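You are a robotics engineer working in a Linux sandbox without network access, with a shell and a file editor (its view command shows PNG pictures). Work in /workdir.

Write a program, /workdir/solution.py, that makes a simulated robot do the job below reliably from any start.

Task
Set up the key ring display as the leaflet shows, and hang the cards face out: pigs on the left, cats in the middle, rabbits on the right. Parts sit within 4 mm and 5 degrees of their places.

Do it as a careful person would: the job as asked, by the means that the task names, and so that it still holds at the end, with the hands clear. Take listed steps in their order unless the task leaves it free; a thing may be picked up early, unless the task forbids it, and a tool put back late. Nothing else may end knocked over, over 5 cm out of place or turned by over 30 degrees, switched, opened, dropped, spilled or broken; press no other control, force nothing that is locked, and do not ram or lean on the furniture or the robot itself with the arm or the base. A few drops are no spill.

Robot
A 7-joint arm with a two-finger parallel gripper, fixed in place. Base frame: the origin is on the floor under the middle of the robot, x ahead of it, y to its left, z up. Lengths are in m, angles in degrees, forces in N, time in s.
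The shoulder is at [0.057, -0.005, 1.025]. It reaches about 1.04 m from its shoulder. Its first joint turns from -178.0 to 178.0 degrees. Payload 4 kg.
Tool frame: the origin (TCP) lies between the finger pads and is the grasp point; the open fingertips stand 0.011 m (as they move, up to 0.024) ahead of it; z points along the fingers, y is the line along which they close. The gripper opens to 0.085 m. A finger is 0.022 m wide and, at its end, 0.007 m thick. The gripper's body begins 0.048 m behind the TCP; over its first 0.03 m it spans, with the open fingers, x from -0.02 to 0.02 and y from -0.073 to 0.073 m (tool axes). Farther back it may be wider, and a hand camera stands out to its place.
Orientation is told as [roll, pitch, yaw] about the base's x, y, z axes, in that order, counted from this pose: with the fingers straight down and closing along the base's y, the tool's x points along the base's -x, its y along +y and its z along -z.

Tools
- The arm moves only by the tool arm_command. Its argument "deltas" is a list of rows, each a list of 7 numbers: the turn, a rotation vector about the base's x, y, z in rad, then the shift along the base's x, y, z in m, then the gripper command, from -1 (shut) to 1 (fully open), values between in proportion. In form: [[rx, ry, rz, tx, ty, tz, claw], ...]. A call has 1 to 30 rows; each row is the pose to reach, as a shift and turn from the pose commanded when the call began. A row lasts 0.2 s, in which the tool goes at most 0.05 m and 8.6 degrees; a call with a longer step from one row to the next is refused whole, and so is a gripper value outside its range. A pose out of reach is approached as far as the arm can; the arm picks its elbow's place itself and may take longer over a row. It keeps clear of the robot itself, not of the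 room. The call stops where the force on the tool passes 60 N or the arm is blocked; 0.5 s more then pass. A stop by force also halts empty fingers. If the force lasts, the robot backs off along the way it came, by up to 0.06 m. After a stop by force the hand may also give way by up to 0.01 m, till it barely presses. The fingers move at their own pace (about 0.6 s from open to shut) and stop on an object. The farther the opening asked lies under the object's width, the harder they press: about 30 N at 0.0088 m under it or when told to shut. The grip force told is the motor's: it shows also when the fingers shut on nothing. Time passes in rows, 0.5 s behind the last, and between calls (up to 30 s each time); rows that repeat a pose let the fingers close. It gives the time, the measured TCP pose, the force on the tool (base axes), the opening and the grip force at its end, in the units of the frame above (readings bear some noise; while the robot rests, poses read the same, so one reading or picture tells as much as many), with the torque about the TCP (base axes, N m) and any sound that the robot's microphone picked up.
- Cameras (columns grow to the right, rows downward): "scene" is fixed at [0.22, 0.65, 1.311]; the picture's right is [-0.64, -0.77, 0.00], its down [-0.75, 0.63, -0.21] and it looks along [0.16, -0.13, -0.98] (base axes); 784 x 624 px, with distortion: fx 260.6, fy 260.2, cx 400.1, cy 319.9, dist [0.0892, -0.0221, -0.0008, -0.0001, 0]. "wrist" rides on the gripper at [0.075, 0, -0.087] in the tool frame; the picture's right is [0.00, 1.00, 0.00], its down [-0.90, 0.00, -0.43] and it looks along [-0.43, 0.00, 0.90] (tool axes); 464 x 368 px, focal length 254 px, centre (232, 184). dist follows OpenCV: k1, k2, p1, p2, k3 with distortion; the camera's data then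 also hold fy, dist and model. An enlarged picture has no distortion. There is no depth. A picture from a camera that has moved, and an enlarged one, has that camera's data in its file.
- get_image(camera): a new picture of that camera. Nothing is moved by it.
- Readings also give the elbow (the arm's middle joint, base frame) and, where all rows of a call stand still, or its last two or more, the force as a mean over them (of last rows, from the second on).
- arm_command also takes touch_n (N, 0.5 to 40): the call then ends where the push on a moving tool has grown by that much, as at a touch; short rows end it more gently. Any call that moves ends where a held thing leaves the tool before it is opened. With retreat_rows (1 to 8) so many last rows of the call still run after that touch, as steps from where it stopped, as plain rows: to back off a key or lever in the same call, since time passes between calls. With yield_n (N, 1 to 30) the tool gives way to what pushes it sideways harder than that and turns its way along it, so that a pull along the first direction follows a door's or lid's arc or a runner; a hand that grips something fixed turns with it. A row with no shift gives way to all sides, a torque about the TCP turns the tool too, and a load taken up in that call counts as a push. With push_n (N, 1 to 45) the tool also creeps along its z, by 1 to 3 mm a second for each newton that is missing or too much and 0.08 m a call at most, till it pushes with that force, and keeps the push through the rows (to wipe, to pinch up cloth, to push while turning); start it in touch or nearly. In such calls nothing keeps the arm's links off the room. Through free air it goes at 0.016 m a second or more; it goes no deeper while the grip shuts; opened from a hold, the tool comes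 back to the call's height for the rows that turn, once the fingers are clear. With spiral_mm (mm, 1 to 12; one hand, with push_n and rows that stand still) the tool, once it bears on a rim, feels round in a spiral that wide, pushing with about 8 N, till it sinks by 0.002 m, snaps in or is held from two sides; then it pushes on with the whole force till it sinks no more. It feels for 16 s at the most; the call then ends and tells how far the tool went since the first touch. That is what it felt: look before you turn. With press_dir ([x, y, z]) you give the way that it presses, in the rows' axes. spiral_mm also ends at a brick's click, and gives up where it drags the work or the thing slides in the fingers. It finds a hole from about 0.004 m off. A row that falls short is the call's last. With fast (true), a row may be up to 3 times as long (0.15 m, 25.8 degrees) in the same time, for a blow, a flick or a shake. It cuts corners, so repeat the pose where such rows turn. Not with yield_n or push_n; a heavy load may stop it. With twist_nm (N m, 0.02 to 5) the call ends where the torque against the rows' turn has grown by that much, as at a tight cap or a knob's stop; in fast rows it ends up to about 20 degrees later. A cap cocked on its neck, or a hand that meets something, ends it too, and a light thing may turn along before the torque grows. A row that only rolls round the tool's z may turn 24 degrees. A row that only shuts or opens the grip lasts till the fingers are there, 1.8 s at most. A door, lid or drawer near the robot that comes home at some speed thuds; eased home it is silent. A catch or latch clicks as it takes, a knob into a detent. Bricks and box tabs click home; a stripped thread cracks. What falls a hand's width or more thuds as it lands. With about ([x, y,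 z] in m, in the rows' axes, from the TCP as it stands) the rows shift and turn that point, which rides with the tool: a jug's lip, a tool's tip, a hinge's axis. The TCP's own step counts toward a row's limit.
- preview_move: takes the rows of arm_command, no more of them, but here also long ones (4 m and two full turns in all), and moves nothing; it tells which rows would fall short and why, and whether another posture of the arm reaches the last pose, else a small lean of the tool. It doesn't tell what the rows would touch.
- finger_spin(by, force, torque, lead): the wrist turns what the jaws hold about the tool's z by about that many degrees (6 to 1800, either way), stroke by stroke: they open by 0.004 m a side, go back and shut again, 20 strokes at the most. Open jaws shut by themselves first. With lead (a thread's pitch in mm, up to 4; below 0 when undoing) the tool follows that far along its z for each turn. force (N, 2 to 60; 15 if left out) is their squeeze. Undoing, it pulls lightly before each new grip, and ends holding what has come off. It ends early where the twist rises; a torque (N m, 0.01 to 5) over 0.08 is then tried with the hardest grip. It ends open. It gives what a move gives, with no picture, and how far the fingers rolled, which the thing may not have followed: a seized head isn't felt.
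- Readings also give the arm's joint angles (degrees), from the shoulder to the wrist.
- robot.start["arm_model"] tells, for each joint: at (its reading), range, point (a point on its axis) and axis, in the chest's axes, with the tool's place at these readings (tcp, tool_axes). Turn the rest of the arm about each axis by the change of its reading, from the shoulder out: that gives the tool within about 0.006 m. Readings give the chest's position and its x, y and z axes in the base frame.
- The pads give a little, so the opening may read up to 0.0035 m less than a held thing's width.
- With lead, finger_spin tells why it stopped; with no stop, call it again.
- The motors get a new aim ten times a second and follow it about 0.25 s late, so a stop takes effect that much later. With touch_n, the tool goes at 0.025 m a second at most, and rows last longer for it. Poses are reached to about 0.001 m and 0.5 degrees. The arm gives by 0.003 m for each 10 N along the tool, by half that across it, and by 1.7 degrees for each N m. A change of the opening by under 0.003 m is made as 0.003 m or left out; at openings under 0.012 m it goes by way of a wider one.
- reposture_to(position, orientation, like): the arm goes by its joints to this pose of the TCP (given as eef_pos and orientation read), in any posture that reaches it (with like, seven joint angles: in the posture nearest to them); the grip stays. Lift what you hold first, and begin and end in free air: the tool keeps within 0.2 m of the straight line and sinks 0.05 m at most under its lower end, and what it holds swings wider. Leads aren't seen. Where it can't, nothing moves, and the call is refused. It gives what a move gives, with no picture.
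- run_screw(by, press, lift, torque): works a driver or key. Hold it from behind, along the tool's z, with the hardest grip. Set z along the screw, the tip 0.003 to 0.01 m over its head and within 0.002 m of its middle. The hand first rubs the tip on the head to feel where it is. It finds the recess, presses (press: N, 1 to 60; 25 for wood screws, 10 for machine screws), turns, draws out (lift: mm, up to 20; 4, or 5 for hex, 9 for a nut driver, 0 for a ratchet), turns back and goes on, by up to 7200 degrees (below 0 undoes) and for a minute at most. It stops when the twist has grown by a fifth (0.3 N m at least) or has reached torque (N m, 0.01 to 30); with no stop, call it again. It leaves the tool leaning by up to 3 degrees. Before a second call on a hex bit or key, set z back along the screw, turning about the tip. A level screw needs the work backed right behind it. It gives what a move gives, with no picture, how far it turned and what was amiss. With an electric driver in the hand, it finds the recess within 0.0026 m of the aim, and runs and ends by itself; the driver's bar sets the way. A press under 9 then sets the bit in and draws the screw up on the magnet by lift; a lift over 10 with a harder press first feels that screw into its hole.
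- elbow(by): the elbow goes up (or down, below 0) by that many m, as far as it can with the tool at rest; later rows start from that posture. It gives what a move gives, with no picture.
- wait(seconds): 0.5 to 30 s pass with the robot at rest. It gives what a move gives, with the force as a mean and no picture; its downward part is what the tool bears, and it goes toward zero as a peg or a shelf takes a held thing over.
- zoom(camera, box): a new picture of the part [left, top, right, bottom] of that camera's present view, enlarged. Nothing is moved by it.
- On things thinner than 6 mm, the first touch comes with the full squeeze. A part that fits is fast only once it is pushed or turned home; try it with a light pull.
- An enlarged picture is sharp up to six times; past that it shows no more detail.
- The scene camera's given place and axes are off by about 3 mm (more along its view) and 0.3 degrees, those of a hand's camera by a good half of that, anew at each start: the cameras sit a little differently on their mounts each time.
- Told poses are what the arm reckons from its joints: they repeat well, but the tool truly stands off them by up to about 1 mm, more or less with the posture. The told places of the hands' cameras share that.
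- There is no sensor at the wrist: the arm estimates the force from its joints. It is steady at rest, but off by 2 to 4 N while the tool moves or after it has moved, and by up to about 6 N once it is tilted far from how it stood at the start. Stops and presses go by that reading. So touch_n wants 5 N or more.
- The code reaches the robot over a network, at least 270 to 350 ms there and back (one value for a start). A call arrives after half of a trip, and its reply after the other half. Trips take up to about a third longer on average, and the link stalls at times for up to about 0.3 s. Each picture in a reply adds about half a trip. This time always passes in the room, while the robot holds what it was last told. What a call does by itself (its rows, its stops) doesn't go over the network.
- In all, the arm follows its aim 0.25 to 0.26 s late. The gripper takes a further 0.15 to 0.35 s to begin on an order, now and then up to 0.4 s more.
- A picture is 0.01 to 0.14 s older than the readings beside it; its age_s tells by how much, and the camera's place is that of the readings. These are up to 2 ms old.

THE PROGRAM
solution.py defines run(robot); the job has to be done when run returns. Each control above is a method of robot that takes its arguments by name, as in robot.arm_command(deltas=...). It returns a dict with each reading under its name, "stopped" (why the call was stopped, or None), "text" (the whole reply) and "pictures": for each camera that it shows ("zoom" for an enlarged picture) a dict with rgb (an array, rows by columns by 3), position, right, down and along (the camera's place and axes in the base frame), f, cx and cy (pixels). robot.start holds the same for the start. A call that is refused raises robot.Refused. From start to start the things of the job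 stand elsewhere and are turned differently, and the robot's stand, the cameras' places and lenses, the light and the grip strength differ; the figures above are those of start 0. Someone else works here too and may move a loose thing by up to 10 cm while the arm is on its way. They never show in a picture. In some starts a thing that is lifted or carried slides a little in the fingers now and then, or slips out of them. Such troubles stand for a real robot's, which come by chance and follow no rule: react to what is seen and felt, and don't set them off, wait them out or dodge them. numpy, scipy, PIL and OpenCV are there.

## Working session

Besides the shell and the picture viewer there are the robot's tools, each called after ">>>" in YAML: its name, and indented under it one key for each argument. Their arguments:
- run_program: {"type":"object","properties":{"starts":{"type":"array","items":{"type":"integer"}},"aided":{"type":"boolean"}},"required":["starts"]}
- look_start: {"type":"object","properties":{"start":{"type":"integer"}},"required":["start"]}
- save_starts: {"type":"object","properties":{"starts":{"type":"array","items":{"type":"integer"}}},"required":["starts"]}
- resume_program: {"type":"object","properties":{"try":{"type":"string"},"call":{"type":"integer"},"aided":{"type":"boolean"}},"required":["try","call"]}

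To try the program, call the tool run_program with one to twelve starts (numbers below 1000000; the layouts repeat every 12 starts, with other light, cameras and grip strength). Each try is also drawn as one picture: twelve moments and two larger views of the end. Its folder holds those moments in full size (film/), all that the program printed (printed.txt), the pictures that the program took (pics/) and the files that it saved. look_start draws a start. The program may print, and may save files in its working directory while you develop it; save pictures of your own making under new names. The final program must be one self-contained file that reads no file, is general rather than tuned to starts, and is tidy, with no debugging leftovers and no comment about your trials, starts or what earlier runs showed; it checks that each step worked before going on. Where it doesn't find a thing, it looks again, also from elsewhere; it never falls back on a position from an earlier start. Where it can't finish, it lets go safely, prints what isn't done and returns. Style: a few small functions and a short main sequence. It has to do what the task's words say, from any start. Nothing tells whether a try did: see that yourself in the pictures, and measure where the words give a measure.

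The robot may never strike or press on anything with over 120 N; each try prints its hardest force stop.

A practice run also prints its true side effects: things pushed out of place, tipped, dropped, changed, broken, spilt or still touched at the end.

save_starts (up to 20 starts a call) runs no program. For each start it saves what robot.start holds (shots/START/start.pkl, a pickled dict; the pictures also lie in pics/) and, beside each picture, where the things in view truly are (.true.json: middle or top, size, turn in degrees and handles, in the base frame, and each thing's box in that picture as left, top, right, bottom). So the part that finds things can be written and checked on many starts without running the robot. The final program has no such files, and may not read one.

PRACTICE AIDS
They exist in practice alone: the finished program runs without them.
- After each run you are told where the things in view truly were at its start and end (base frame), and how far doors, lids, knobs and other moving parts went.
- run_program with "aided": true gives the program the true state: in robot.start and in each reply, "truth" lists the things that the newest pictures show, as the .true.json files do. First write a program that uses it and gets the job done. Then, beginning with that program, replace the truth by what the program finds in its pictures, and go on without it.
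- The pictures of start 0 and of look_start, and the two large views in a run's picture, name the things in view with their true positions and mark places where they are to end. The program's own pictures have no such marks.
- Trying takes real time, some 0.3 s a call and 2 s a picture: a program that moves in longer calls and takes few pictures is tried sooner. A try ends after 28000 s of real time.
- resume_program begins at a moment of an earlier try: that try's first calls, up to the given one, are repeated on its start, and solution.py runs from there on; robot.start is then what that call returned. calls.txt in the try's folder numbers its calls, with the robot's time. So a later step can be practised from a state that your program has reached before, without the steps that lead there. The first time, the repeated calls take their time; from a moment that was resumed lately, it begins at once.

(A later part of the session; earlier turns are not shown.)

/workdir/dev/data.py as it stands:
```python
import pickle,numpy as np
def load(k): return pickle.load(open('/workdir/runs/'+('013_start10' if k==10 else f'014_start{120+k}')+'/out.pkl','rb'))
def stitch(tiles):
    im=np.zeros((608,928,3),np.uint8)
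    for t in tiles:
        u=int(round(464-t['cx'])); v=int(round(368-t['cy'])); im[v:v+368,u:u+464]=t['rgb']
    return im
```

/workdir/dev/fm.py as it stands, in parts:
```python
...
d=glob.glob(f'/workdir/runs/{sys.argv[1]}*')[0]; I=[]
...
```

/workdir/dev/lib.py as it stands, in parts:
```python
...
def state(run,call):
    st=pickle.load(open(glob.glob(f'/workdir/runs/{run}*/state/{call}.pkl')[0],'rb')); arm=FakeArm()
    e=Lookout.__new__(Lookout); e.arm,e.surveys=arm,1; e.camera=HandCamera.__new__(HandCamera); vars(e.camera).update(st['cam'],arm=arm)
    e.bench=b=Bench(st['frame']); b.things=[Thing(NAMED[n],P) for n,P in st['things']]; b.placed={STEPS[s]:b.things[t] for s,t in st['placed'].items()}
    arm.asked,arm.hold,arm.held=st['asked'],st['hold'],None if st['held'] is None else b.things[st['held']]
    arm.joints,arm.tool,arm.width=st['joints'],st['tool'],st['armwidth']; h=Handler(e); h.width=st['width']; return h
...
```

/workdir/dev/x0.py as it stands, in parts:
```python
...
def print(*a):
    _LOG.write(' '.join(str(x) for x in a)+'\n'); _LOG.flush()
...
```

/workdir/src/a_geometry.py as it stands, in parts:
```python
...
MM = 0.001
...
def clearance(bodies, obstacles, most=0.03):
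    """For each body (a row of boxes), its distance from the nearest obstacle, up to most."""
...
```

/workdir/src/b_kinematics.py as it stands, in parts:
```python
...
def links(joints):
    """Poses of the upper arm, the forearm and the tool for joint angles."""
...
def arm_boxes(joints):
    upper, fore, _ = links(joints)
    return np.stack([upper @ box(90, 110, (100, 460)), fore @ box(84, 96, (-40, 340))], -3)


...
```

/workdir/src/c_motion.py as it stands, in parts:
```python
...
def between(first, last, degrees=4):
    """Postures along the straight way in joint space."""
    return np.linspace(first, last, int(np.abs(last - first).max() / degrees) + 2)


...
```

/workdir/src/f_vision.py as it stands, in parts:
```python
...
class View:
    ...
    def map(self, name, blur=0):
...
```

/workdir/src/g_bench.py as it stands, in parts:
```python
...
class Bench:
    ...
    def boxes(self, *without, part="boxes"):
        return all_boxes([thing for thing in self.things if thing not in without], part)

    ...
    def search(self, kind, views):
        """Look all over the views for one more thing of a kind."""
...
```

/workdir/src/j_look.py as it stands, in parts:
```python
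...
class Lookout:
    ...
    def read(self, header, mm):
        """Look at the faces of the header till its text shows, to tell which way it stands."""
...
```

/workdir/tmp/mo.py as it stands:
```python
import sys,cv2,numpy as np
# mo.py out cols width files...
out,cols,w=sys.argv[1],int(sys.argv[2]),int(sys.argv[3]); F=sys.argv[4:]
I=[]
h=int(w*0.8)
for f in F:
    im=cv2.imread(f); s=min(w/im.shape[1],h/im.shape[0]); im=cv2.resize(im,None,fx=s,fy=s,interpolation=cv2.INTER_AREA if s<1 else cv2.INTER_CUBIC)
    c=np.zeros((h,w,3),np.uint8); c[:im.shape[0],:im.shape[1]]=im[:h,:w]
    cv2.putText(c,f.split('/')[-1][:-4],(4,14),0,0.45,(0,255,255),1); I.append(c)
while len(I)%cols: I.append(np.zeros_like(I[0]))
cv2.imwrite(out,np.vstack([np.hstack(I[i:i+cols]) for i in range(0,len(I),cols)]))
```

```bash
cd /workdir && grep -v "fit#" runs/052_start4/log.txt | grep -v "arm_command\|push left" | cut -c1-150 | sed -e 's/ x\[[^]]*\]//g'
```

```text
0 2s look_over
19 28s missing [] undone [1, 2, 3, 4, 5, 6, 7, 8, 9, 10, 11, 12, 13, 14, 15, 16, 17, 18, 19]
19 28s set_plinth 
19 28s drag 
25 39s grasp -> True w29.5 g18
29 59s inspect plinth[0 52 15] z[0 0 1] 
31 61s carry_out step1 post
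31 61s pick post[-289 -61 16] z[-1 0 0] grip30@[-8 0 -2] z[-1 0 -0.3] 
39 69s grasp -> True w30.0 g20
41 72s put step1 post[-110 66 116] z[0 0 1] 
55 92s insert 0.0 -> True left -0.3 
59 96s carry_out step2 post
59 97s pick post[-290 -127 14] z[-1 0 0] grip30@[-8 0 0] z[-1 0 0] 
70 107s grasp -> True w30.0 g16
72 110s put rest post[-200 -130 111] z[0 0 1] 
76 118s REFUSED reposture_to it found no way there; nothing moved
84 126s TROUBLE Trouble('the arm fell short of a pose') ['carry_out', 'bring', 'put', 'insert', 'go']
85 129s look_over
109 173s missing [] undone [2, 3, 4, 5, 6, 7, 8, 9, 10, 11, 12, 13, 14, 15, 16, 17, 18, 19]
109 173s carry_out step2 post
109 173s put rest post[-200 -130 111] z[0 0 1] 
113 186s REFUSED reposture_to it found no way there; nothing moved
123 199s insert 0.0 -> True left -3.2 
125 202s inspect post[-200 -130 111] z[0 0 1] 
128 205s pick post[-200 -130 110] z[0 0 1] grip30@[0 0 87] z[0 0 -1] 
138 216s grasp -> True w30.0 g17
140 219s put step2 post[105 71 117] z[0 0 1] 
155 239s insert 0.0 -> True left 1.1 
159 244s carry_out step3 panel
159 244s pick panel[-295 73 49] z[0 0 1] grip15@[-17 0 22] z[-0.3 0 -0.9] 
168 255s grasp -> True w14.8 g16
170 258s put step3 panel[-3 92 71] z[0 0 1] 
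191 292s insert 0.0 -> False left 5.0 
210 335s insert 1.3 -> True left 2.5 
214 339s carry_out step4 panel
214 339s pick panel[-296 128 48] z[0 0 1] grip15@[12 0 23] z[-0.5 0 -0.9] 
224 347s grasp -> True w14.8 g18
226 350s put step4 panel[-3 92 155] z[0 0 1] 
245 379s insert 0.0 -> True left 0.9 
249 383s carry_out step5 header
249 383s inspect header[-368 193 16] z[0 0 1]
252 387s pick header[-367 194 17] z[0 0 -1] grip15@[71 0 -8] z[-0.7 0 0.7] 
261 395s grasp -> True w14.8 g20
263 398s put rest header[-200 -130 103] z[-1 0 0] 
270 413s insert 0.0 -> True left -0.2 
272 416s inspect header[-200 -130 103] z[-1 0 0] 
274 418s inspect header[-205 -129 102] z[1 0 0]
276 421s pick header[-205 -129 102] z[1 -0.1 0] grip15@[-25 0 6] z[0 0 -1] 
289 439s grasp -> True w15.3 g16
291 442s put step5 header[-2 91 223] z[0 0 1] 
293 446s REFUSED reposture_to it found no way there; nothing moved
313 476s insert 0.0 -> True left 0.1 
317 480s carry_out step6 finial
317 481s pick finial[456 14 15] z[0 0 1] grip21@[2 0 -6] z[0.3 0 -1] 
326 488s grasp -> True w20.4 g10
328 491s put step6 finial[-116 114 240] z[0 0 1] 
336 502s TROUBLE Trouble('the post is hidden') ['carry_out', 'bring', 'put', 'check_mouths', 'refit', 'in_sight']
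336 502s look_over
354 528s REFUSED reposture_to it found no way there; nothing moved
355 530s REFUSED reposture_to it found no way there; nothing moved
362 543s REFUSED reposture_to it found no way there; nothing moved
363 545s REFUSED reposture_to it found no way there; nothing moved
365 548s REFUSED reposture_to it found no way there; nothing moved
365 548s REFUSED reposture_to it found no way there; nothing moved
376 574s missing [] undone [6, 7, 8, 9, 10, 11, 12, 13, 14, 15, 16, 17, 18, 19]
376 574s carry_out step6 finial
376 574s put step6 finial[-116 114 241] z[0 0 1] 
377 582s REFUSED reposture_to it found no way there; nothing moved
378 584s REFUSED reposture_to it found no way there; nothing moved
392 604s insert 0.0 -> True left -0.2 
396 610s carry_out step7 finial
396 610s pick finial[143 -76 24] z[0 0 1] grip21@[2 0 -6] z[0.3 0 -1] 
406 622s grasp -> True w20.4 g10
408 625s put step7 finial[108 70 239] z[0 0 1] 
421 640s insert 0.0 -> True left -2.0 
425 644s carry_out step8 peg
425 648s pick peg[263 -116 32] z[0 0 1] grip8@[1 0 16] z[0.5 0 -0.9] 
433 657s grasp -> True w8.0 g21
435 661s put step8 peg[-68 84 101] z[-0.2 -1 0.2] 
461 697s insert 0.0 -> True left -0.3 
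466 703s PEGS [-8.3 86] 83
466 703s carry_out step9 peg
466 707s pick peg[262 -62 32] z[0 0 1] grip8@[1 0 16] z[0.5 0 -0.9] 
477 718s grasp -> True w8.0 g21
479 721s put step9 peg[-7 72 103] z[-0.2 -1 0.2] 
505 755s insert 0.0 -> True left 0.7 
510 763s PEGS [-8.3 86] 83 [-8.3 87] 81
510 763s carry_out step10 peg
510 766s pick peg[208 -117 31] z[0 0 1] grip8@[1 0 16] z[0.7 0 -0.7] 
520 777s grasp -> True w8.0 g21
522 780s put step10 peg[54 60 104] z[-0.2 -1 0.2] 
547 818s insert 0.0 -> True left -0.2 
552 826s PEGS [-8.3 86] 83 [-8.3 87] 81 [-7.8 86] 82
552 826s carry_out step11 pink card
552 826s pick pink card[294 108 43] z[0 -0.1 1] grip46@[0 0 22] z[0 0.7 -0.7] 
564 841s grasp -> True w46.1 g10
566 843s put step11 pink card[-69 79 73] z[0 -0.1 1] 
582 865s insert 0.0 -> True left -0.8 
590 874s PEGS [-8.3 86] 84 [-8.3 87] 81 [-7.8 86] 82
590 874s carry_out step12 yellow card
590 875s pick yellow card[214 37 47] z[0 -0.1 1] grip46@[0 -9 20] z[0 0.3 -1] 
601 886s grasp -> True w46.1 g10
603 889s put step12 yellow card[-8 67 74] z[0 -0.1 1] 
603 890s REFUSED reposture_to it found no way there; nothing moved
604 892s REFUSED reposture_to it found no way there; nothing moved
606 895s REFUSED reposture_to it found no way there; nothing moved
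606 895s REFUSED reposture_to it found no way there; nothing moved
624 918s insert 0.0 -> True left 0.2 
633 927s PEGS [-8.3 86] 85 [-8.3 86] 83 [-7.8 86] 83
633 927s carry_out step13 blue card
633 932s pick blue card[242 133 19] z[0.2 -0.9 0.4] grip46@[0 -2 22] z[0 -0.9 -0.5] 
646 947s grasp -> True w46.1 g11
648 952s put rest blue card[-200 -130 36] z[0.3 0 1] 
657 966s insert 0.0 -> True left -0.4 
659 969s inspect blue card[-174 -130 0] z[1 0 0] 
662 973s pick blue card[-170 -131 2] z[1 0 0] grip46@[0 -6 -8] z[0 0.7 -0.7] 
671 982s grasp -> True w46.1 g10
673 985s put step13 blue card[53 56 75] z[0 -0.1 1] 
688 1002s insert 0.0 -> True left -0.7 
699 1014s PEGS [-8.3 86] 85 [-8.3 86] 85 [-7.8 86] 84
699 1014s carry_out step14 peg
699 1015s pick peg[318 -116 32] z[0 0 1] grip8@[1 0 16] z[0.7 0 -0.7] 
710 1026s grasp -> True w8.0 g21
712 1030s put step14 peg[-67 83 188] z[-0.2 -1 0.2] 
731 1058s insert 0.0 -> False left 10.0 
747 1083s insert 1.3 -> False left 11.2 
761 1102s insert -1.3 -> False left 12.4 
781 1129s insert 0.3 -> True left 0.3 
790 1139s reseat step8 peg
808 1164s reseat step9 peg
827 1190s reseat step10 peg
846 1215s reseat step10 peg
862 1238s PEGS [-9.1 86] 85 [-8.6 85] 85 [-7.3 86] 84 [-8.5 171] 82
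862 1238s carry_out step15 peg
862 1239s pick peg[208 -63 31] z[0 0 1] grip8@[1 0 16] z[0.5 0 -0.9] 
874 1255s grasp -> True w8.0 g21
876 1258s put step15 peg[-7 72 187] z[-0.2 -1 0.2] 
898 1290s insert 0.0 -> True left 0.7 
908 1302s reseat step9 peg
925 1328s reseat step8 peg
943 1349s PEGS [-8.5 86] 85 [-8.6 86] 85 [-8.7 86] 85 [-9.1 170] 83 [-7.8 170] 82
943 1349s carry_out step16 peg
943 1350s pick peg[317 -63 32] z[0 0 1] grip8@[1 0 16] z[0.7 0 -0.7] 
954 1364s grasp -> True w8.0 g21
956 1367s put step16 peg[53 60 188] z[-0.2 -1 0.2] 
978 1401s insert 0.0 -> True left 0.4 
992 1417s PEGS [-8.5 86] 85 [-8.6 85] 86 [-8.7 86] 85 [-9.1 170] 83 [-7.8 170] 83 [-7.5 171] 81
992 1417s carry_out step17 pink card
992 1419s pick pink card[433 79 2] z[0 -1 0] grip76@[-8 -1 0] z[0.3 1 0] 
1002 1431s grasp -> True w76.0 g10
1004 1436s put rest pink card[-175 -104 1] z[0 1 0] 
1012 1447s insert 0.0 -> True left 0.0 
1014 1450s inspect pink card[-175 -104 1] z[0 1 0] 
1016 1452s pick pink card[-176 -104 1] z[0 1 0] grip46@[0 -4 -8] z[0 0.9 -0.5] 
1024 1463s grasp -> True w46.1 g10
1026 1465s put step17 pink card[-69 79 157] z[0 -0.1 1] 
1041 1484s insert 0.0 -> True left 0.2 
1053 1497s reseat step10 peg
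1075 1528s TROUBLE Trouble('a peg is not in its hole') ['firm_pegs', 'loosest', '<genexpr>', 'gauge']
1076 1529s PEGS [-10 85] 87 [-8.1 86] 85 [-9.1 170] 85 [-7.2 170] 83 [-7.5 171] 81
1076 1529s look_over
1148 1627s missing [] undone [18, 19]
1149 1630s PEGS [-9.9 85] 86 [-10 85] 87 [-8.1 86] 85 [-9.1 170] 85 [-7.2 170] 83 [-7.5 171] 81
1149 1630s carry_out step18 yellow card
1149 1633s pick yellow card[364 172 0] z[0 1 -0.2] grip46@[0 3 10] z[0 0.9 0.5] 
1159 1643s grasp -> True w46.1 g10
1161 1647s put rest yellow card[-200 -130 36] z[0.3 0 -1] 
1165 1658s put rest yellow card[-200 -130 36] z[0.3 0 -1] 
1171 1664s insert 0.0 -> True left 0.3 
1173 1666s inspect yellow card[-226 -130 0] z[1 0 0] 
1175 1670s pick yellow card[-229 -131 2] z[1 0 0] grip46@[0 1 -8] z[0 1 0] 
1183 1680s grasp -> True w46.1 g10
1185 1683s put step18 yellow card[-8 67 157] z[0 -0.1 1] 
1187 1687s REFUSED reposture_to it found no way there; nothing moved
1194 1695s TROUBLE Trouble('a thing slipped out of the fingers') ['carry_out', 'bring', 'put', 'check_mouths', 'peek', 'go', 'line', 'follow', 'rows',
1195 1697s PEGS [-10.8 84] 90 [-8.7 86] 85 [-9.1 169] 86 [-7.5 170] 83 [-7.5 171] 81
1195 1697s look_over
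1283 1807s missing [] undone [12, 13, 18, 19]
1284 1810s PEGS [-10.8 84] 90 [-8.7 86] 85 [-9.1 169] 86 [-7.5 170] 83 [-7.5 171] 81
1284 1810s carry_out step12 yellow card
1284 1810s free 
1284 1810s park blue card[58 58 72] z[-0.1 0 1] 
1284 1810s TROUBLE Trouble("the yellow card can't be reached") ['carry_out', 'free']
1285 1812s PEGS [-10.8 84] 90 [-8.7 86] 85 [-9.1 169] 86 [-7.5 170] 83 [-7.5 171] 81
1285 1812s look_over
1357 1900s missing [] undone [12, 13, 18, 19]
1358 1903s PEGS [-10.8 84] 90 [-8.7 86] 85 [-9.1 169] 86 [-7.5 170] 83 [-7.5 171] 81
1358 1903s carry_out step12 yellow card
1358 1904s free 
1358 1904s park blue card[58 61 73] z[-0.2 0 1] 
1358 1904s TROUBLE Trouble("the yellow card can't be reached") ['carry_out', 'free']
1358 1904s END t 2519.4
```

```bash
cd /workdir && ls runs/052_start5/film runs/052_start4/film | head -40; cat dev/fm.py; python dev/fm.py 052_start5 4 5 14 15
```

```text
runs/052_start4/film:
00_0s.png
01_94s.png
02_205s.png
03_331s.png
04_644s.png
05_936s.png
06_1160s.png
07_1518s.png
08_1929s.png
09_2183s.png
10_2377s.png
11_2528s.png

runs/052_start5/film:
00_0s.png
01_19s.png
02_51s.png
03_69s.png
04_85s.png
05_106s.png
06_141s.png
07_170s.png
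08_203s.png
09_250s.png
10_299s.png
11_361s.png
"""python dev/fm.py RUN n n n .. -> tmp/a.png montage of fit overlays"""
import sys,glob,cv2,numpy as np
d=glob.glob(f'/workdir/runs/{sys.argv[1]}*')[0]; I=[]
k=float(sys.argv[2][1:]) if sys.argv[2][0]=='x' else 0.75
for n in sys.argv[2:]:
    if n[0]=='x': continue
    im=cv2.imread(f'{d}/fits/{n}.jpg')
    for u in range(0,im.shape[1],464):
        t=cv2.resize(im[:,u:u+464],None,fx=k,fy=k,interpolation=cv2.INTER_AREA); cv2.putText(t,n,(3,14),0,0.5,(0,0,255),2); I.append(t)
c=min(len(I),int(1400//I[0].shape[1])); r=-(-len(I)//c); c=-(-len(I)//r)
while len(I)%c: I.append(np.zeros_like(I[0]))
cv2.imwrite('/workdir/tmp/a.png',np.vstack([np.hstack(I[i:i+c]) for i in range(0,len(I),c)]))
```

View /workdir/tmp/a.png

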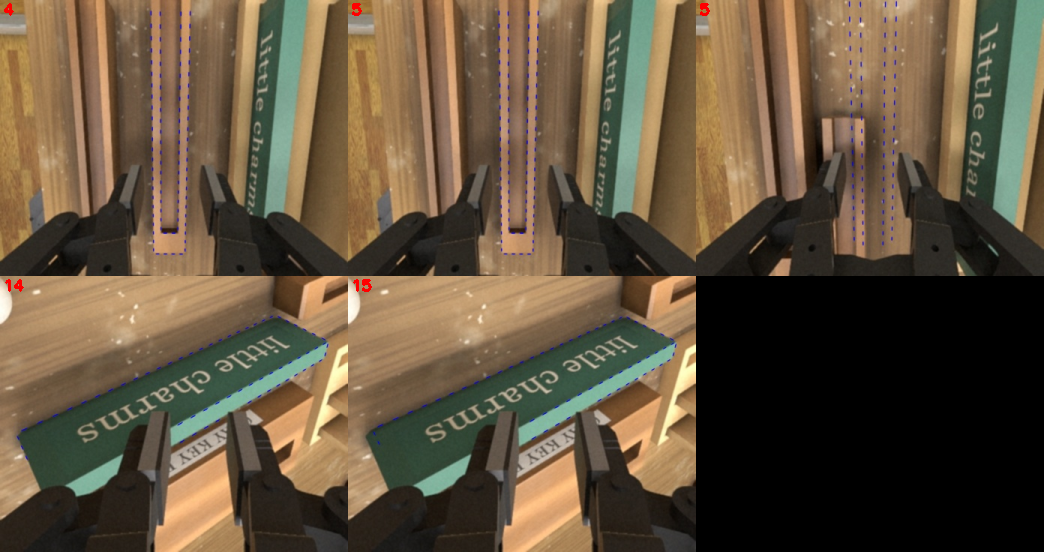

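View /workdir/runs/052_start5/film.png

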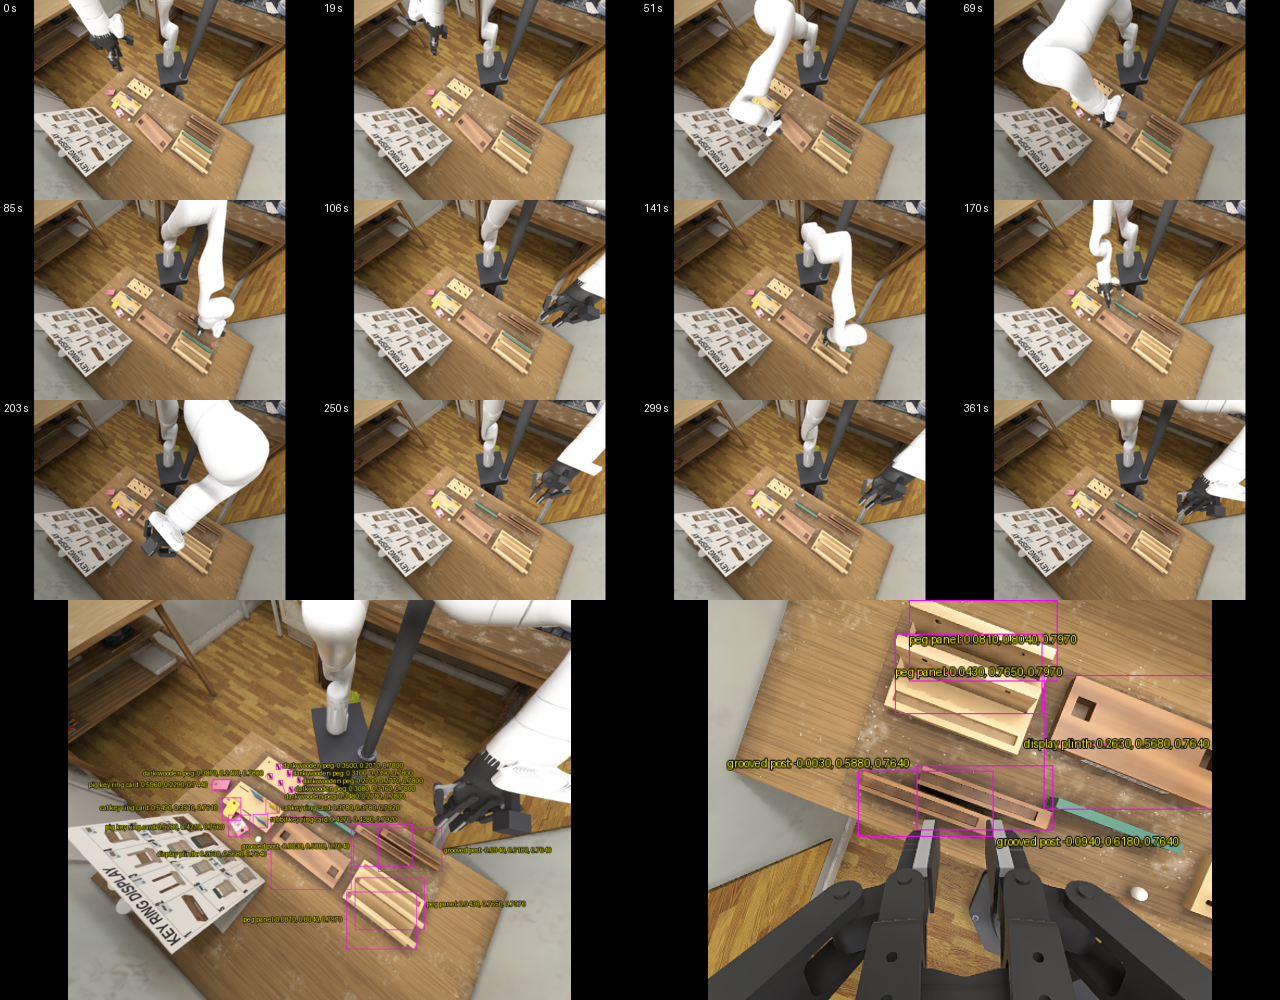

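```bash
cd /workdir && awk '$1>=72 && $1<=84' runs/052_start4/moves.txt | cut -c1-190; echo; awk '$1>=140 && $1<=215' runs/052_start4/log.txt | cut -c1-130; awk '$1>=140 && $1<=160' runs/052_start4/moves.txt | cut -c1-190
```

```text
73 rep 0 dt3.6  [  39.8  798.7 1077.8] [ 31.3  38.  -40.5] q [87 39 -6 63  1 30 38] F [ 0.1 -2.2 -0.7] w30.0 
74 rep 0 dt3.6  [ 212.4  829.6 1141. ] [ 74.3  21.2 -10.1] q [ 76  39   0  77  42 -14  30] F [-0.3 -2.7  0.7] w30.0 
75 rep 0 dt4.4  [ 151.8  694.7 1057. ] [69.  14.3 25.8] q [ 65  38   6  90  87 -57  17] F [2.1 0.  0.2] w30.0 
76 rep 0 dt1.8  [  42.8  625.7 1018.4] [85.6 49.9 46.5] q [ 55  50 -11 100  85 -74  10] F [ 0.3 -1.8 -1.8] w30.0 
77 rep 0 dt1.9  [  17.3  590.4 1042. ] [113.6  62.9  74.2] q [ 51  55 -19 104  83 -82   6] F [-0.4 -2.  -1. ] w30.0 
78 rep 0 dt1.7  [  16.6  556.8 1079.2] [158.2  62.7 117.3] q [ 50  60 -22 110  80 -95   2] F [-2.4 -2.2 -0.6] w30.0 
79 rep 0 dt1.8  [ 76.  491.8 899.1] [-175.    89.7  140.4] q [ 46  64  -4 119  87 -87   3] F [-1.7 -1.3 -0.1] w30.0 
81 arm 2 dt1.9 [ -0.1   0.6 -30.6] [ 75.5 492.6 868.2] [ -82.4   89.9 -127. ] q [ 46  68  -4 117  87 -87   5] F [-0.6 -1.  -2.8] w30.0 
83 arm 1 dt1.6 [ 0.1 -0.1 -4.7] [ 75.3 492.  867.1] [74.4 90.  29.8] q [ 46  68  -4 117  87 -87   6] F [-0.1 -1.8  2.9] w30.0 
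84 arm 1 dt1.1 [ 0.3  0.5 -3.6] [ 75.4 492.2 866.8] [146.8  89.6 102.3] q [ 46  69  -4 116  88 -87   6] F [-0.3 -3.1  9.9] w30.0 

140 218s fit#31 post [0.77 0.12] [0 0.1 0] [0.4 -0.4 0.4] ERR [-0.2 -0.3 -0.9]
140 218s fit#32 post [0.77 0.12] [0 2.2 0] [2.4 -0.4 1.6] ERR [-0.2 -0.3 -0.9]
140 218s fit#33 post [0.76 0.06] [0 -1.4 0] [-2 -0.4 -7.4] ERR [-0.3 -0.2 -0.8]
140 219s put step2 post[105 71 117] x[-1 0.2 0] z[0 0 1] 
142 225s fit#34 post [0.82 0.23] [0 -0.2 0] [-0.3 0 2.2] ERR [-0.3 0.5 -1]
143 226s fit#35 plinth [0.95 0.53] [0.1 0 0] [-0.5 0.9 -0.5] ERR [-0.5 -0.3 -1.3]
148 230s fit#36 plinth [0.81 0.77] [0.3 0.1 0] [0.1 0.4 0.3] ERR [-0.5 -0.1 -1.2]
150 231s fit#37 post [0.79 0.06] [0 0 0.1] [0.2 0 0.3] ERR [-0.3 0.5 -0.5]
154 237s arm_command 7 F [1.1 -0.1 1] w30.0 STOP in row 7: the force on the tool chan 
155 239s arm_command 4 F [0.3 -1.2 6.5] w30.0 
155 239s insert 0.0 -> True left 1.1 
158 243s fit#38 plinth [0.91 0.6] [0.4 0.2 0] [0.2 0 0.1] ERR [-0.4 0 -1.1]
159 244s fit#39 post [0.79 0.39] [0.1 0 0.2] [-0.1 0.4 0.9] ERR [0.1 0.5 -1]
159 244s carry_out step3 panel
159 244s pick panel[-295 73 49] x[1 0 0] z[0 0 1] grip15@[-17 0 22] z[-0.3 0 -0.9] x[-0.9 0 0.3] 
163 250s fit#40 panel [0.88 1] [0 0 0.4] [1.3 0.8 -1.4] ERR [0 -0.8 -0.6]
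165 251s fit#41 panel [0.88 0.9] [-0.1 -0.1 0] [0 0 -0.2] ERR [0 -0.7 -0.8]
168 255s grasp -> True w14.8 g16
170 258s fit#42 panel [0.84 0.63] [-0.1 0 -0.1] [0 -0.3 0.1] ERR [-0.3 -0.8 -0.1]
170 258s put step3 panel[-3 92 71] x[1 -0.2 0] z[0 0 1] 
174 264s fit#43 panel [0.91 0.35] [0 0.2 0] [-0.3 0 -0.7] ERR [0.7 -1.2 -0.8]
175 264s fit#44 plinth [0.94 0.82] [-0.1 -0.1 0] [0.7 -0.5 -0.3] ERR [1.1 0 -2.2]
179 269s fit#45 post [0.83 0.17] [-0.4 -0.1 0] [-0.5 -0.4 -0.1] ERR [0.4 -1.2 -2.3]
184 275s fit#46 post [0.82 0.41] [0.2 0.3 0.5] [-1.2 0.2 0.6] ERR [0.1 -0.3 -1.6]
186 277s fit#47 panel [0.91 0.35] [-0.1 0.1 0] [0.4 -0.2 0.1] ERR [-0.5 -0.7 -1]
191 292s arm_command 7 F [1.2 -0.1 0.9] w14.8 STOP in row 5: the force on the tool chan 
191 292s insert 0.0 -> False left 5.0 
194 303s fit#48 plinth [0.9 0.77] [-0.2 -0.3 0.1] [0 0.3 0.3] ERR [0.8 0.2 -1.8]
198 308s fit#49 post [0.79 0.39] [-0.2 -0.5 -0.2] [0.4 -1 0.1] ERR [1 -1 -1.7]
202 313s fit#50 post [0.81 0.62] [0.3 0 0.3] [-0.7 -0.4 0.1] ERR [0.3 0 -1.8]
204 315s fit#51 panel [0.88 0.35] [0.2 -0.2 -0.1] [-1.4 0.3 1.6] ERR [1 -0.6 1.2]
209 332s arm_command 7 F [1 -1.6 0.2] w14.8 STOP in row 6: the force on the tool chan 
210 335s arm_command 5 F [0.7 -1.5 0.2] w14.8 STOP in row 5: the force on the tool chan 
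210 335s insert 1.3 -> True left 2.5 
213 338s fit#52 plinth [0.87 0.76] [0.2 -0.2 -0.1] [-0.4 -0.3 -0.1] ERR [0.3 -0.3 -1.9]
214 339s fit#53 panel [0.94 0.62] [0 0 0] [-0.5 -0.4 0.8] ERR [-0.3 -0.3 -1.1]
214 339s carry_out step4 panel
214 339s pick panel[-296 128 48] x[1 0 0] z[0 0 1] grip15@[12 0 23] z[-0.5 0 -0.9] x[-0.9 0 0.5] 
141 rep 0 dt9.7  [ 423.2  430.3 1039.5] [  0.1  -0.2 124.2] q [  50   36    1   56   -1   87 -105] F [ 0.2  0.4 -1.9] w30.0 
145 arm 2 dt3.2 [-24.9  34.4 -23.3] [ 398.1  465.1 1015.7] [  2.9  -4.6 128.9] q [  50   40   -2   54   -4   88 -102] F [ 1.5  0.7 -1.7] w30.0 
147 arm 2 dt1.8 [ 25.1 -34.8  23.8] [ 423.4  428.6 1040. ] [  0.   -0.5 124.1] q [  50   36    1   57   -1   87 -105] F [ 0.9  0.8 -1.4] w30.0 
148 arm 1 dt1.1 [-0.2  1.7 -0.5] [ 423.   431.3 1039. ] [  0.   -0.4 124.2] q [  50   36    1   56   -1   87 -105] F [ 1.   0.6 -1.4] w30.0 
149 arm 2 dt1.4 [ -0.4   0.1 -29.3] [ 422.6  431.8 1010.4] [  0.    0.1 124.2] q [  51   37    2   61   -1   82 -105] F [ 0.6 -0.4 -0.8] w30.0 
151 arm 1 dt1.6 [-0.1 -0.3 -5.3] [ 422.8  431.6 1004.8] [  0.1   0.1 124.7] q [  50   37    1   62   -1   82 -105] F [ 1.   0.3 -1.3] w30.0 
152 arm 8 dt2.5 [-0.3 -0.1 -8.7] [422.  431.6 995.7] [  0.    0.1 124.7] q [  51   37    1   63   -1   80 -105] F [-0.6 -0.1 -2. ] w30.0 
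153 arm 3 dt1.4 [  0.5  -0.1 -14.6] [422.4 431.1 981.9] [  0.1   0.1 124.2] q [  51   38    2   65   -1   78 -105] F [ 0.5  1.  -0.9] w30.0 
154 arm 7 dt2.4 [ 0.1  0.4 -7.8] [422.9 431.3 978.2] [  0.1   0.1 124.2] q [  51   38    2   65   -1   77 -105] F [ 1.1 -0.1  1. ] w30.0 stopped in row 7: the force on the tool changed by as
155 arm 4 dt1.7 [-0.4  0.2 -4.1] [422.8 431.7 978.1] [ -0.1  -0.1 124.5] q [  50   38    1   65   -1   77 -105] F [ 0.3 -1.2  6.5] w30.0 
156 arm 4 dt2.3 [0. 0. 0.] [422.8 431.8 978.2] [ -0.1  -0.1 124.5] q [  50   38    1   65   -1   77 -105] F [0.6 0.4 0.3] w37.7 
157 arm 9 dt2.6 [-0.  -0.2 70. ] [ 422.3  431.5 1044.2] [ -0.2  -0.1 124.5] q [  51   36    2   56   -1   88 -105] F [ 1.5 -0.1 -1.2] w37.7 
160 arm 4 dt3.5 [0. 0. 0.] [ 422.2  431.4 1043.8] [ -0.1  -0.1 124.5] q [  51   36    2   56   -1   88 -105] F [ 1.5  0.  -1.2] w22.4 
```

```bash
cd /workdir && awk '$1>=56 && $1<=72' runs/052_start4/moves.txt | cut -c1-170;  awk '$1>=85 && $1<=125' runs/052_start4/moves.txt | cut -c1-170; awk '$1>=56 && $1<=125' runs/052_start4/log.txt | grep "fit#" | cut -c1-120; python tmp/mo.py tmp/a.png 2 640 runs/052_start4/film/02_205s.png runs/052_start4/film/03_331s.png; tail -3 runs/052_start4/calls.txt | cut -c1-200
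```

```text
56 arm 4 dt2.4 [0. 0. 0.] [277.7 568.1 868.6] [  0.2  75.7 -45.1] q [ 37  65  -4  81 -75  78 145] F [-0.4 -2.4  1.9] w37.2 
57 arm 9 dt2.7 [ 47.7 -48.2  17.3] [326.2 519.4 883.3] [  0.4  75.6 -45. ] q [ 31  64  -3  79 -70  84 143] F [-0.2 -1.4  0.3] w37.2 
60 arm 4 dt3.2 [0. 0. 0.] [325.7 519.5 883. ] [  0.2  75.6 -45.1] q [ 31  64  -3  79 -70  84 143] F [-0.3 -1.4  0.3] w37.2 
61 rep 0 dt2.1  [ 276.2  490.8 1011. ] [ -72.2   73.7 -114. ] q [ 28  53  -7  88 -71  92 125] F [-0.2 -1.1  0.3] w37.2 
62 rep 0 dt1.8  [ 237.   526.3 1028. ] [38.1 70.4 10.8] q [ 36  51 -10  75 -60  92 140] F [-0.1  0.3 -0.3] w37.2 
63 rep 0 dt2.9  [ 186.8  577.  1090.4] [ -3.7  55.3 -40.3] q [ 50  36  -4  73 -54  80 103] F [ 0.9 -1.2 -0.5] w37.2 
64 rep 0 dt4.2  [  3.6 567.7 847.3] [ -0.1   0.  -44.8] q [95 46 -2 75  1 59 39] F [ 0.6 -0.6 -0.7] w37.2 
66 arm 2 dt1.9 [ -4.4   5.1 -41. ] [ -1.1 573.4 806.9] [ -0.1   0.1 -44.3] q [95 50 -2 76  2 55 39] F [ 1.   0.  -0.2] w37.2 
68 arm 1 dt1.6 [-0.  -0.2 -0.1] [ -1.2 572.8 806.2] [ -0.1   0.1 -44.3] q [95 50 -2 76  2 54 39] F [ 1.3 -0.3 -0.6] w37.2 
69 arm 7 dt2.3 [  0.    0.4 -27.4] [ -1.2 572.7 777.9] [  0.2   0.  -44. ] q [95 52 -2 77  2 51 38] F [0.1 0.2 0.4] w37.2 
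70 arm 4 dt2.1 [0. 0. 0.] [ -1.3 572.8 778.4] [  0.2   0.  -44.1] q [95 52 -2 77  2 51 38] F [ 1.1 -0.9  0.1] w30.0 
71 arm 6 dt2.0 [ 0.  0. 40.] [ -1.  572.8 818.3] [  0.2   0.  -44. ] q [95 48 -2 76  2 56 38] F [ 1.   0.4 -1.9] w30.0 
85 arm 16 dt4.0 [ 0.  0. 60.] [ 75.8 492.9 920.4] [42.2 89.6 -2.4] q [ 46  60  -4 120  87 -86   1] F [-0.8 -1.4 -1.4] w30.0 
86 rep 0 dt2.9  [ 283.1  538.1 1105.2] [89.9 51.4  5.4] q [ 41  30  -1 125  56 -75  18] F [-0.9 -4.3  0.4] w30.0 
87 rep 0 dt4.5  [ 616.2  232.7 1090.4] [ 53.3  36.8 -89.5] q [ 20  12  -1 117  17 -11  33] F [ 0.  -3.3 -1.1] w30.0 
88 rep 0 dt5.1  [ 455.4   98.5 1106.9] [   0.4   32.3 -143.1] q [  0  -6   1 110 -24  52  48] F [ 1.1 -1.5 -0.6] w30.0 
93 rep 0 dt6.7  [ 261.7  286.4 1099.1] [  -0.1   35.1 -141.7] q [ 35 -18 -23 120   7  44 -24] F [ 0.4 -3.4 -0.3] w30.0 
98 rep 0 dt4.4  [208.7 184.5 992.1] [  15.2    6.6 -141.6] q [ 37  -5 -32 124  16  64 -39] F [ 0.9  0.9 -0.8] w30.0 
99 rep 0 dt3.8  [ 176.4  525.  1053. ] [   7.9   30.2 -131.9] q [ 51  36 -70  88  66  82 -83] F [ 0.1 -2.  -1.2] w30.0 
100 rep 0 dt1.6  [  27.2  524.  1118.3] [   0.4   25.5 -129.1] q [ 64  36 -79  76  61  93 -84] F [ 1.2 -2.2 -1.2] w30.0 
105 rep 0 dt7.6  [  78.6  442.2 1009.5] [ -16.1  -18.5 -116.6] q [ 48  37 -47  78   3  84 -30] F [ 1.3  1.9 -2. ] w30.0 
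106 rep 0 dt3.9  [ 262.3  538.8 1060.5] [ -60.7   -0.3 -132. ] q [ 31  40 -19  78 -51  75  22] F [-1.  -0.7 -0.9] w30.0 
107 rep 0 dt2.4  [426.3 497.7 977.2] [ -59.8   10.6 -145.5] q [ 27  46  -2  80 -64  73  44] F [ 0.5 -1.7 -0.4] w30.0 
110 rep 0 dt11.8  [ 730.8  325.8 1096.3] [ -38.3   50.2 -173.1] q [  4  34 -15  79 -60  31  57] F [-0.2 -3.4  0.7] w30.0 
111 rep 0 dt5.1  [ 607.2  610.4 1405.8] [ 88.2  21.1 -49.8] q [65 29 24 58 19  7 39] F [ 0.1 -4.3  0.1] w30.0 
112 rep 0 dt3.4  [ 235.4  794.4 1145. ] [83.9 32.8  3.7] q [ 65  40  -2  83  52 -39  17] F [ 0.3 -3.   0.5] w30.0 
113 rep 0 dt2.2  [ -22.5  702.7 1078. ] [89.8 53.7 42.9] q [ 65  46 -16  96  69 -62   6] F [-1.6 -0.9 -0.5] w30.0 
114 rep 0 dt1.9  [-123.3  608.5 1083.8] [106.7  64.2  75.9] q [ 65  49 -23 102  78 -72   0] F [-0.9  0.6 -2.2] w30.0 
115 rep 0 dt1.7  [-184.3  498.  1109.1] [142.7  68.  128. ] q [ 67  52 -26 108  86 -85  -7] F [-0.3 -0.3 -3.1] w30.0 
116 rep 0 dt2.7  [ 75.4 492.4 899.5] [121.9  90.   77.4] q [ 46  64  -4 119  87 -87   3] F [ 0.  -0.6 -0.7] w30.0 
118 arm 2 dt1.9 [  0.7  -0.5 -31. ] [ 75.  492.5 870.4] [-170.    89.7  145.6] q [ 46  68  -4 117  88 -87   5] F [-0.9 -1.3  2.5] w30.0 
119 arm 1 dt1.1 [ 1.1 -0.6 -1.9] [ 75.4 492.2 870.5] [-114.8   89.9 -159.6] q [ 46  68  -4 117  87 -87   5] F [-1.6 -2.   5.4] w30.0 
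121 arm 1 dt1.7 [ 0.9 -0.4 -7. ] [ 75.4 492.2 867.8] [-154.2   89.6  161.2] q [ 47  69  -3 117  87 -88   5] F [-2.4 -2.1 12.9] w30.0 
122 arm 1 dt1.1 [ 0.9 -0.4 -4.3] [ 76.2 491.9 863.9] [-138.    90.   177.8] q [ 47  69  -3 116  88 -87   5] F [-4.1 -1.6 14.8] w30.0 
123 arm 7 dt2.2 [ 0.1 -0.1 -7.4] [ 76.6 491.6 856.3] [ 16.   90.  -28.5] q [ 46  70  -3 116  88 -87   6] F [-3.3 -0.8 14.6] w30.0 
124 arm 4 dt3.7 [0. 0. 0.] [ 76.4 491.1 855.3] [-19.3  88.8 -63.8] q [ 47  69  -3 116  87 -86   5] F [-2.  -1.3 -0.1] w37.7 
125 arm 9 dt2.6 [ 49.9 -49.1   1.4] [129.1 441.  849.6] [-16.8  88.8 -61.6] q [ 39  70   2 116  97 -90   5] F [-0.8 -2.  -0.2] w37.7 
58 96s fit#13 plinth [0.92 0.63] [0.2 0.3 0] [0 -0.7 0.1] ERR [1.9 -0.6 -0.8]
59 96s fit#14 post [0.84 0.7] [-0.1 -0.4 -1.2] [-0.8 1 -0.9] ERR [0.9 -0.4 -1]
65 103s fit#15 post [0.86 0.92] [0.1 0.1 0.5] [-4.1 5 1.3] ERR [-6.1 -0.7 -0.7]
67 104s fit#16 post [0.83 0.87] [0.1 0.1 0] [-0.3 0.4 0.5] ERR [-6.7 -0.6 -0.2]
72 110s fit#17 post [0.76 0.65] [0 -0.2 0] [0 -0.2 -0.7] ERR [-6.9 -0.3 0]
72 110s fit#18 post [0.78 0.66] [0 -1.4 0] [-3.4 -0.2 -2.5] ERR [-5.7 -0.3 0.4]
80 123s fit#19 post [0.84 0.64] [-0.1 0.2 -0.1] [0 -0.5 -0.1] ERR [0.1 -1 7.2]
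82 124s fit#20 post [0.79 0.73] [0 0 0.1] [0 0.2 -0.3] ERR [0.8 -0.6 6.2]
108 165s fit#21 plinth [0.83 0.45] [0.1 -0.2 0.3] [1.9 -0.3 0.5] ERR [0.6 -0.2 -0.8]
109 166s fit#22 post [0.8 0.15] [0.2 0 0.7] [1 -0.9 0.4] ERR [1.5 -1 -0.4]
117 191s fit#23 post [0.85 0.47] [0 0 -0.3] [0 0 0.8] ERR [0.1 -0.8 10.5]
120 194s fit#24 post [0.82 0.63] [0 0.1 0.1] [0 0 0.2] ERR [0 -0.9 10.5]
1356 2519.7 s zoom
1357 2520.8 s zoom
1358 2527.7 s get_image
```

```bash
cd /workdir && cat > tmp/cl.py <<'E'
"""python tmp/cl.py RUN STATE first last: clearance along logged moves"""
exec(open('/workdir/dev/lib.py').read())
import re
run,st,a,b=sys.argv[1],*map(int,sys.argv[2:5]); h=state(run,st); arm=h.arm; prev=None
for l in open(glob.glob(f'/workdir/runs/{run}*/moves.txt')[0]):
    n=int(l.split()[0]); q=np.array(re.search(r' q \[([^\]]*)\]',l)[1].split(),float); arm.width=float(re.search(r' w([\d.]+)',l)[1])*MM
    if a<=n<=b and prev is not None:
        J=between(prev,q,2); hand=links(J)[2][:,None]@arm.boxes(); ab=arm_boxes(J); out=[]
        for t in h.bench.things:
            if t is arm.held: continue
            c=[clearance(x,t.boxes,0.06).min() for x in (hand,ab)]
            if min(c)<0.04: out.append('%s %.0f/%.0f'%(t.kind.shape.name,c[0]/MM,c[1]/MM))
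        print(n,l.split()[1],l.split()[3],np.abs(q-prev).max(),out)
    prev=q
E
export OMP_NUM_THREADS=1; python tmp/cl.py 052_start4 59 57 66; python tmp/cl.py 052_start4 72 72 108;  python dev/fm.py 052_start4 15 17 19 23; python tmp/mo.py tmp/b.png 2 640 runs/052_start4/film/02_205s.png runs/052_start4/film/01_94s.png; grep -n "^7[0-9] \|^8[0-9] " runs/052_start4/calls.txt | cut -c1-60 | head -20 | tr '\n' ';'
```

```text
57 arm dt2.7 6.0 ['post -0/60']
60 arm dt3.2 0.0 []
61 rep dt2.1 18.0 ['post 37/60']
62 rep dt1.8 15.0 ['post 28/60']
63 rep dt2.9 37.0 []
64 rep dt4.2 64.0 []
66 arm dt1.9 4.0 ['post 2/60']
73 rep dt3.6 26.0 []
74 rep dt3.6 44.0 []
75 rep dt4.4 45.0 []
76 rep dt1.8 17.0 []
77 rep dt1.9 8.0 []
78 rep dt1.7 13.0 []
79 rep dt1.8 18.0 []
81 arm dt1.9 4.0 ['peg 35/46', 'peg 34/46']
83 arm dt1.6 1.0 ['peg 35/46', 'peg 34/46']
84 arm dt1.1 1.0 ['peg 35/43', 'peg 37/43', 'finial 34/47']
85 arm dt4.0 9.0 ['peg 35/43', 'peg 37/43', 'finial 34/47']
86 rep dt2.9 31.0 ['post -27/60']
87 rep dt4.5 64.0 []
88 rep dt5.1 63.0 []
93 rep dt6.7 72.0 []
98 rep dt4.4 20.0 []
99 rep dt3.8 50.0 []
100 rep dt1.6 13.0 []
105 rep dt7.6 58.0 []
106 rep dt3.9 54.0 []
107 rep dt2.4 22.0 []
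70:70 139.3 s arm_command;71:71 141.3 s arm_command;72:72 141.7 s zoom;73:73 144.9 s reposture_to;74:74 148.5 s reposture_to;75:75 152.9 s reposture_to;76:76 154.7 s reposture_to;77:77 156.6 s reposture_to;78:78 158.3 s reposture_to;79:79 160.1 s reposture_to;80:80 160.4 s zoom;81:81 162.0 s arm_command;82:82 162.3 s zoom;83:83 163.6 s arm_command;84:84 164.7 s arm_command;85:85 168.7 s arm_command;86:86 171.6 s reposture_to;87:87 176.1 s reposture_to;88:88 181.2 s reposture_to;89:89 181.5 s zoom;
```

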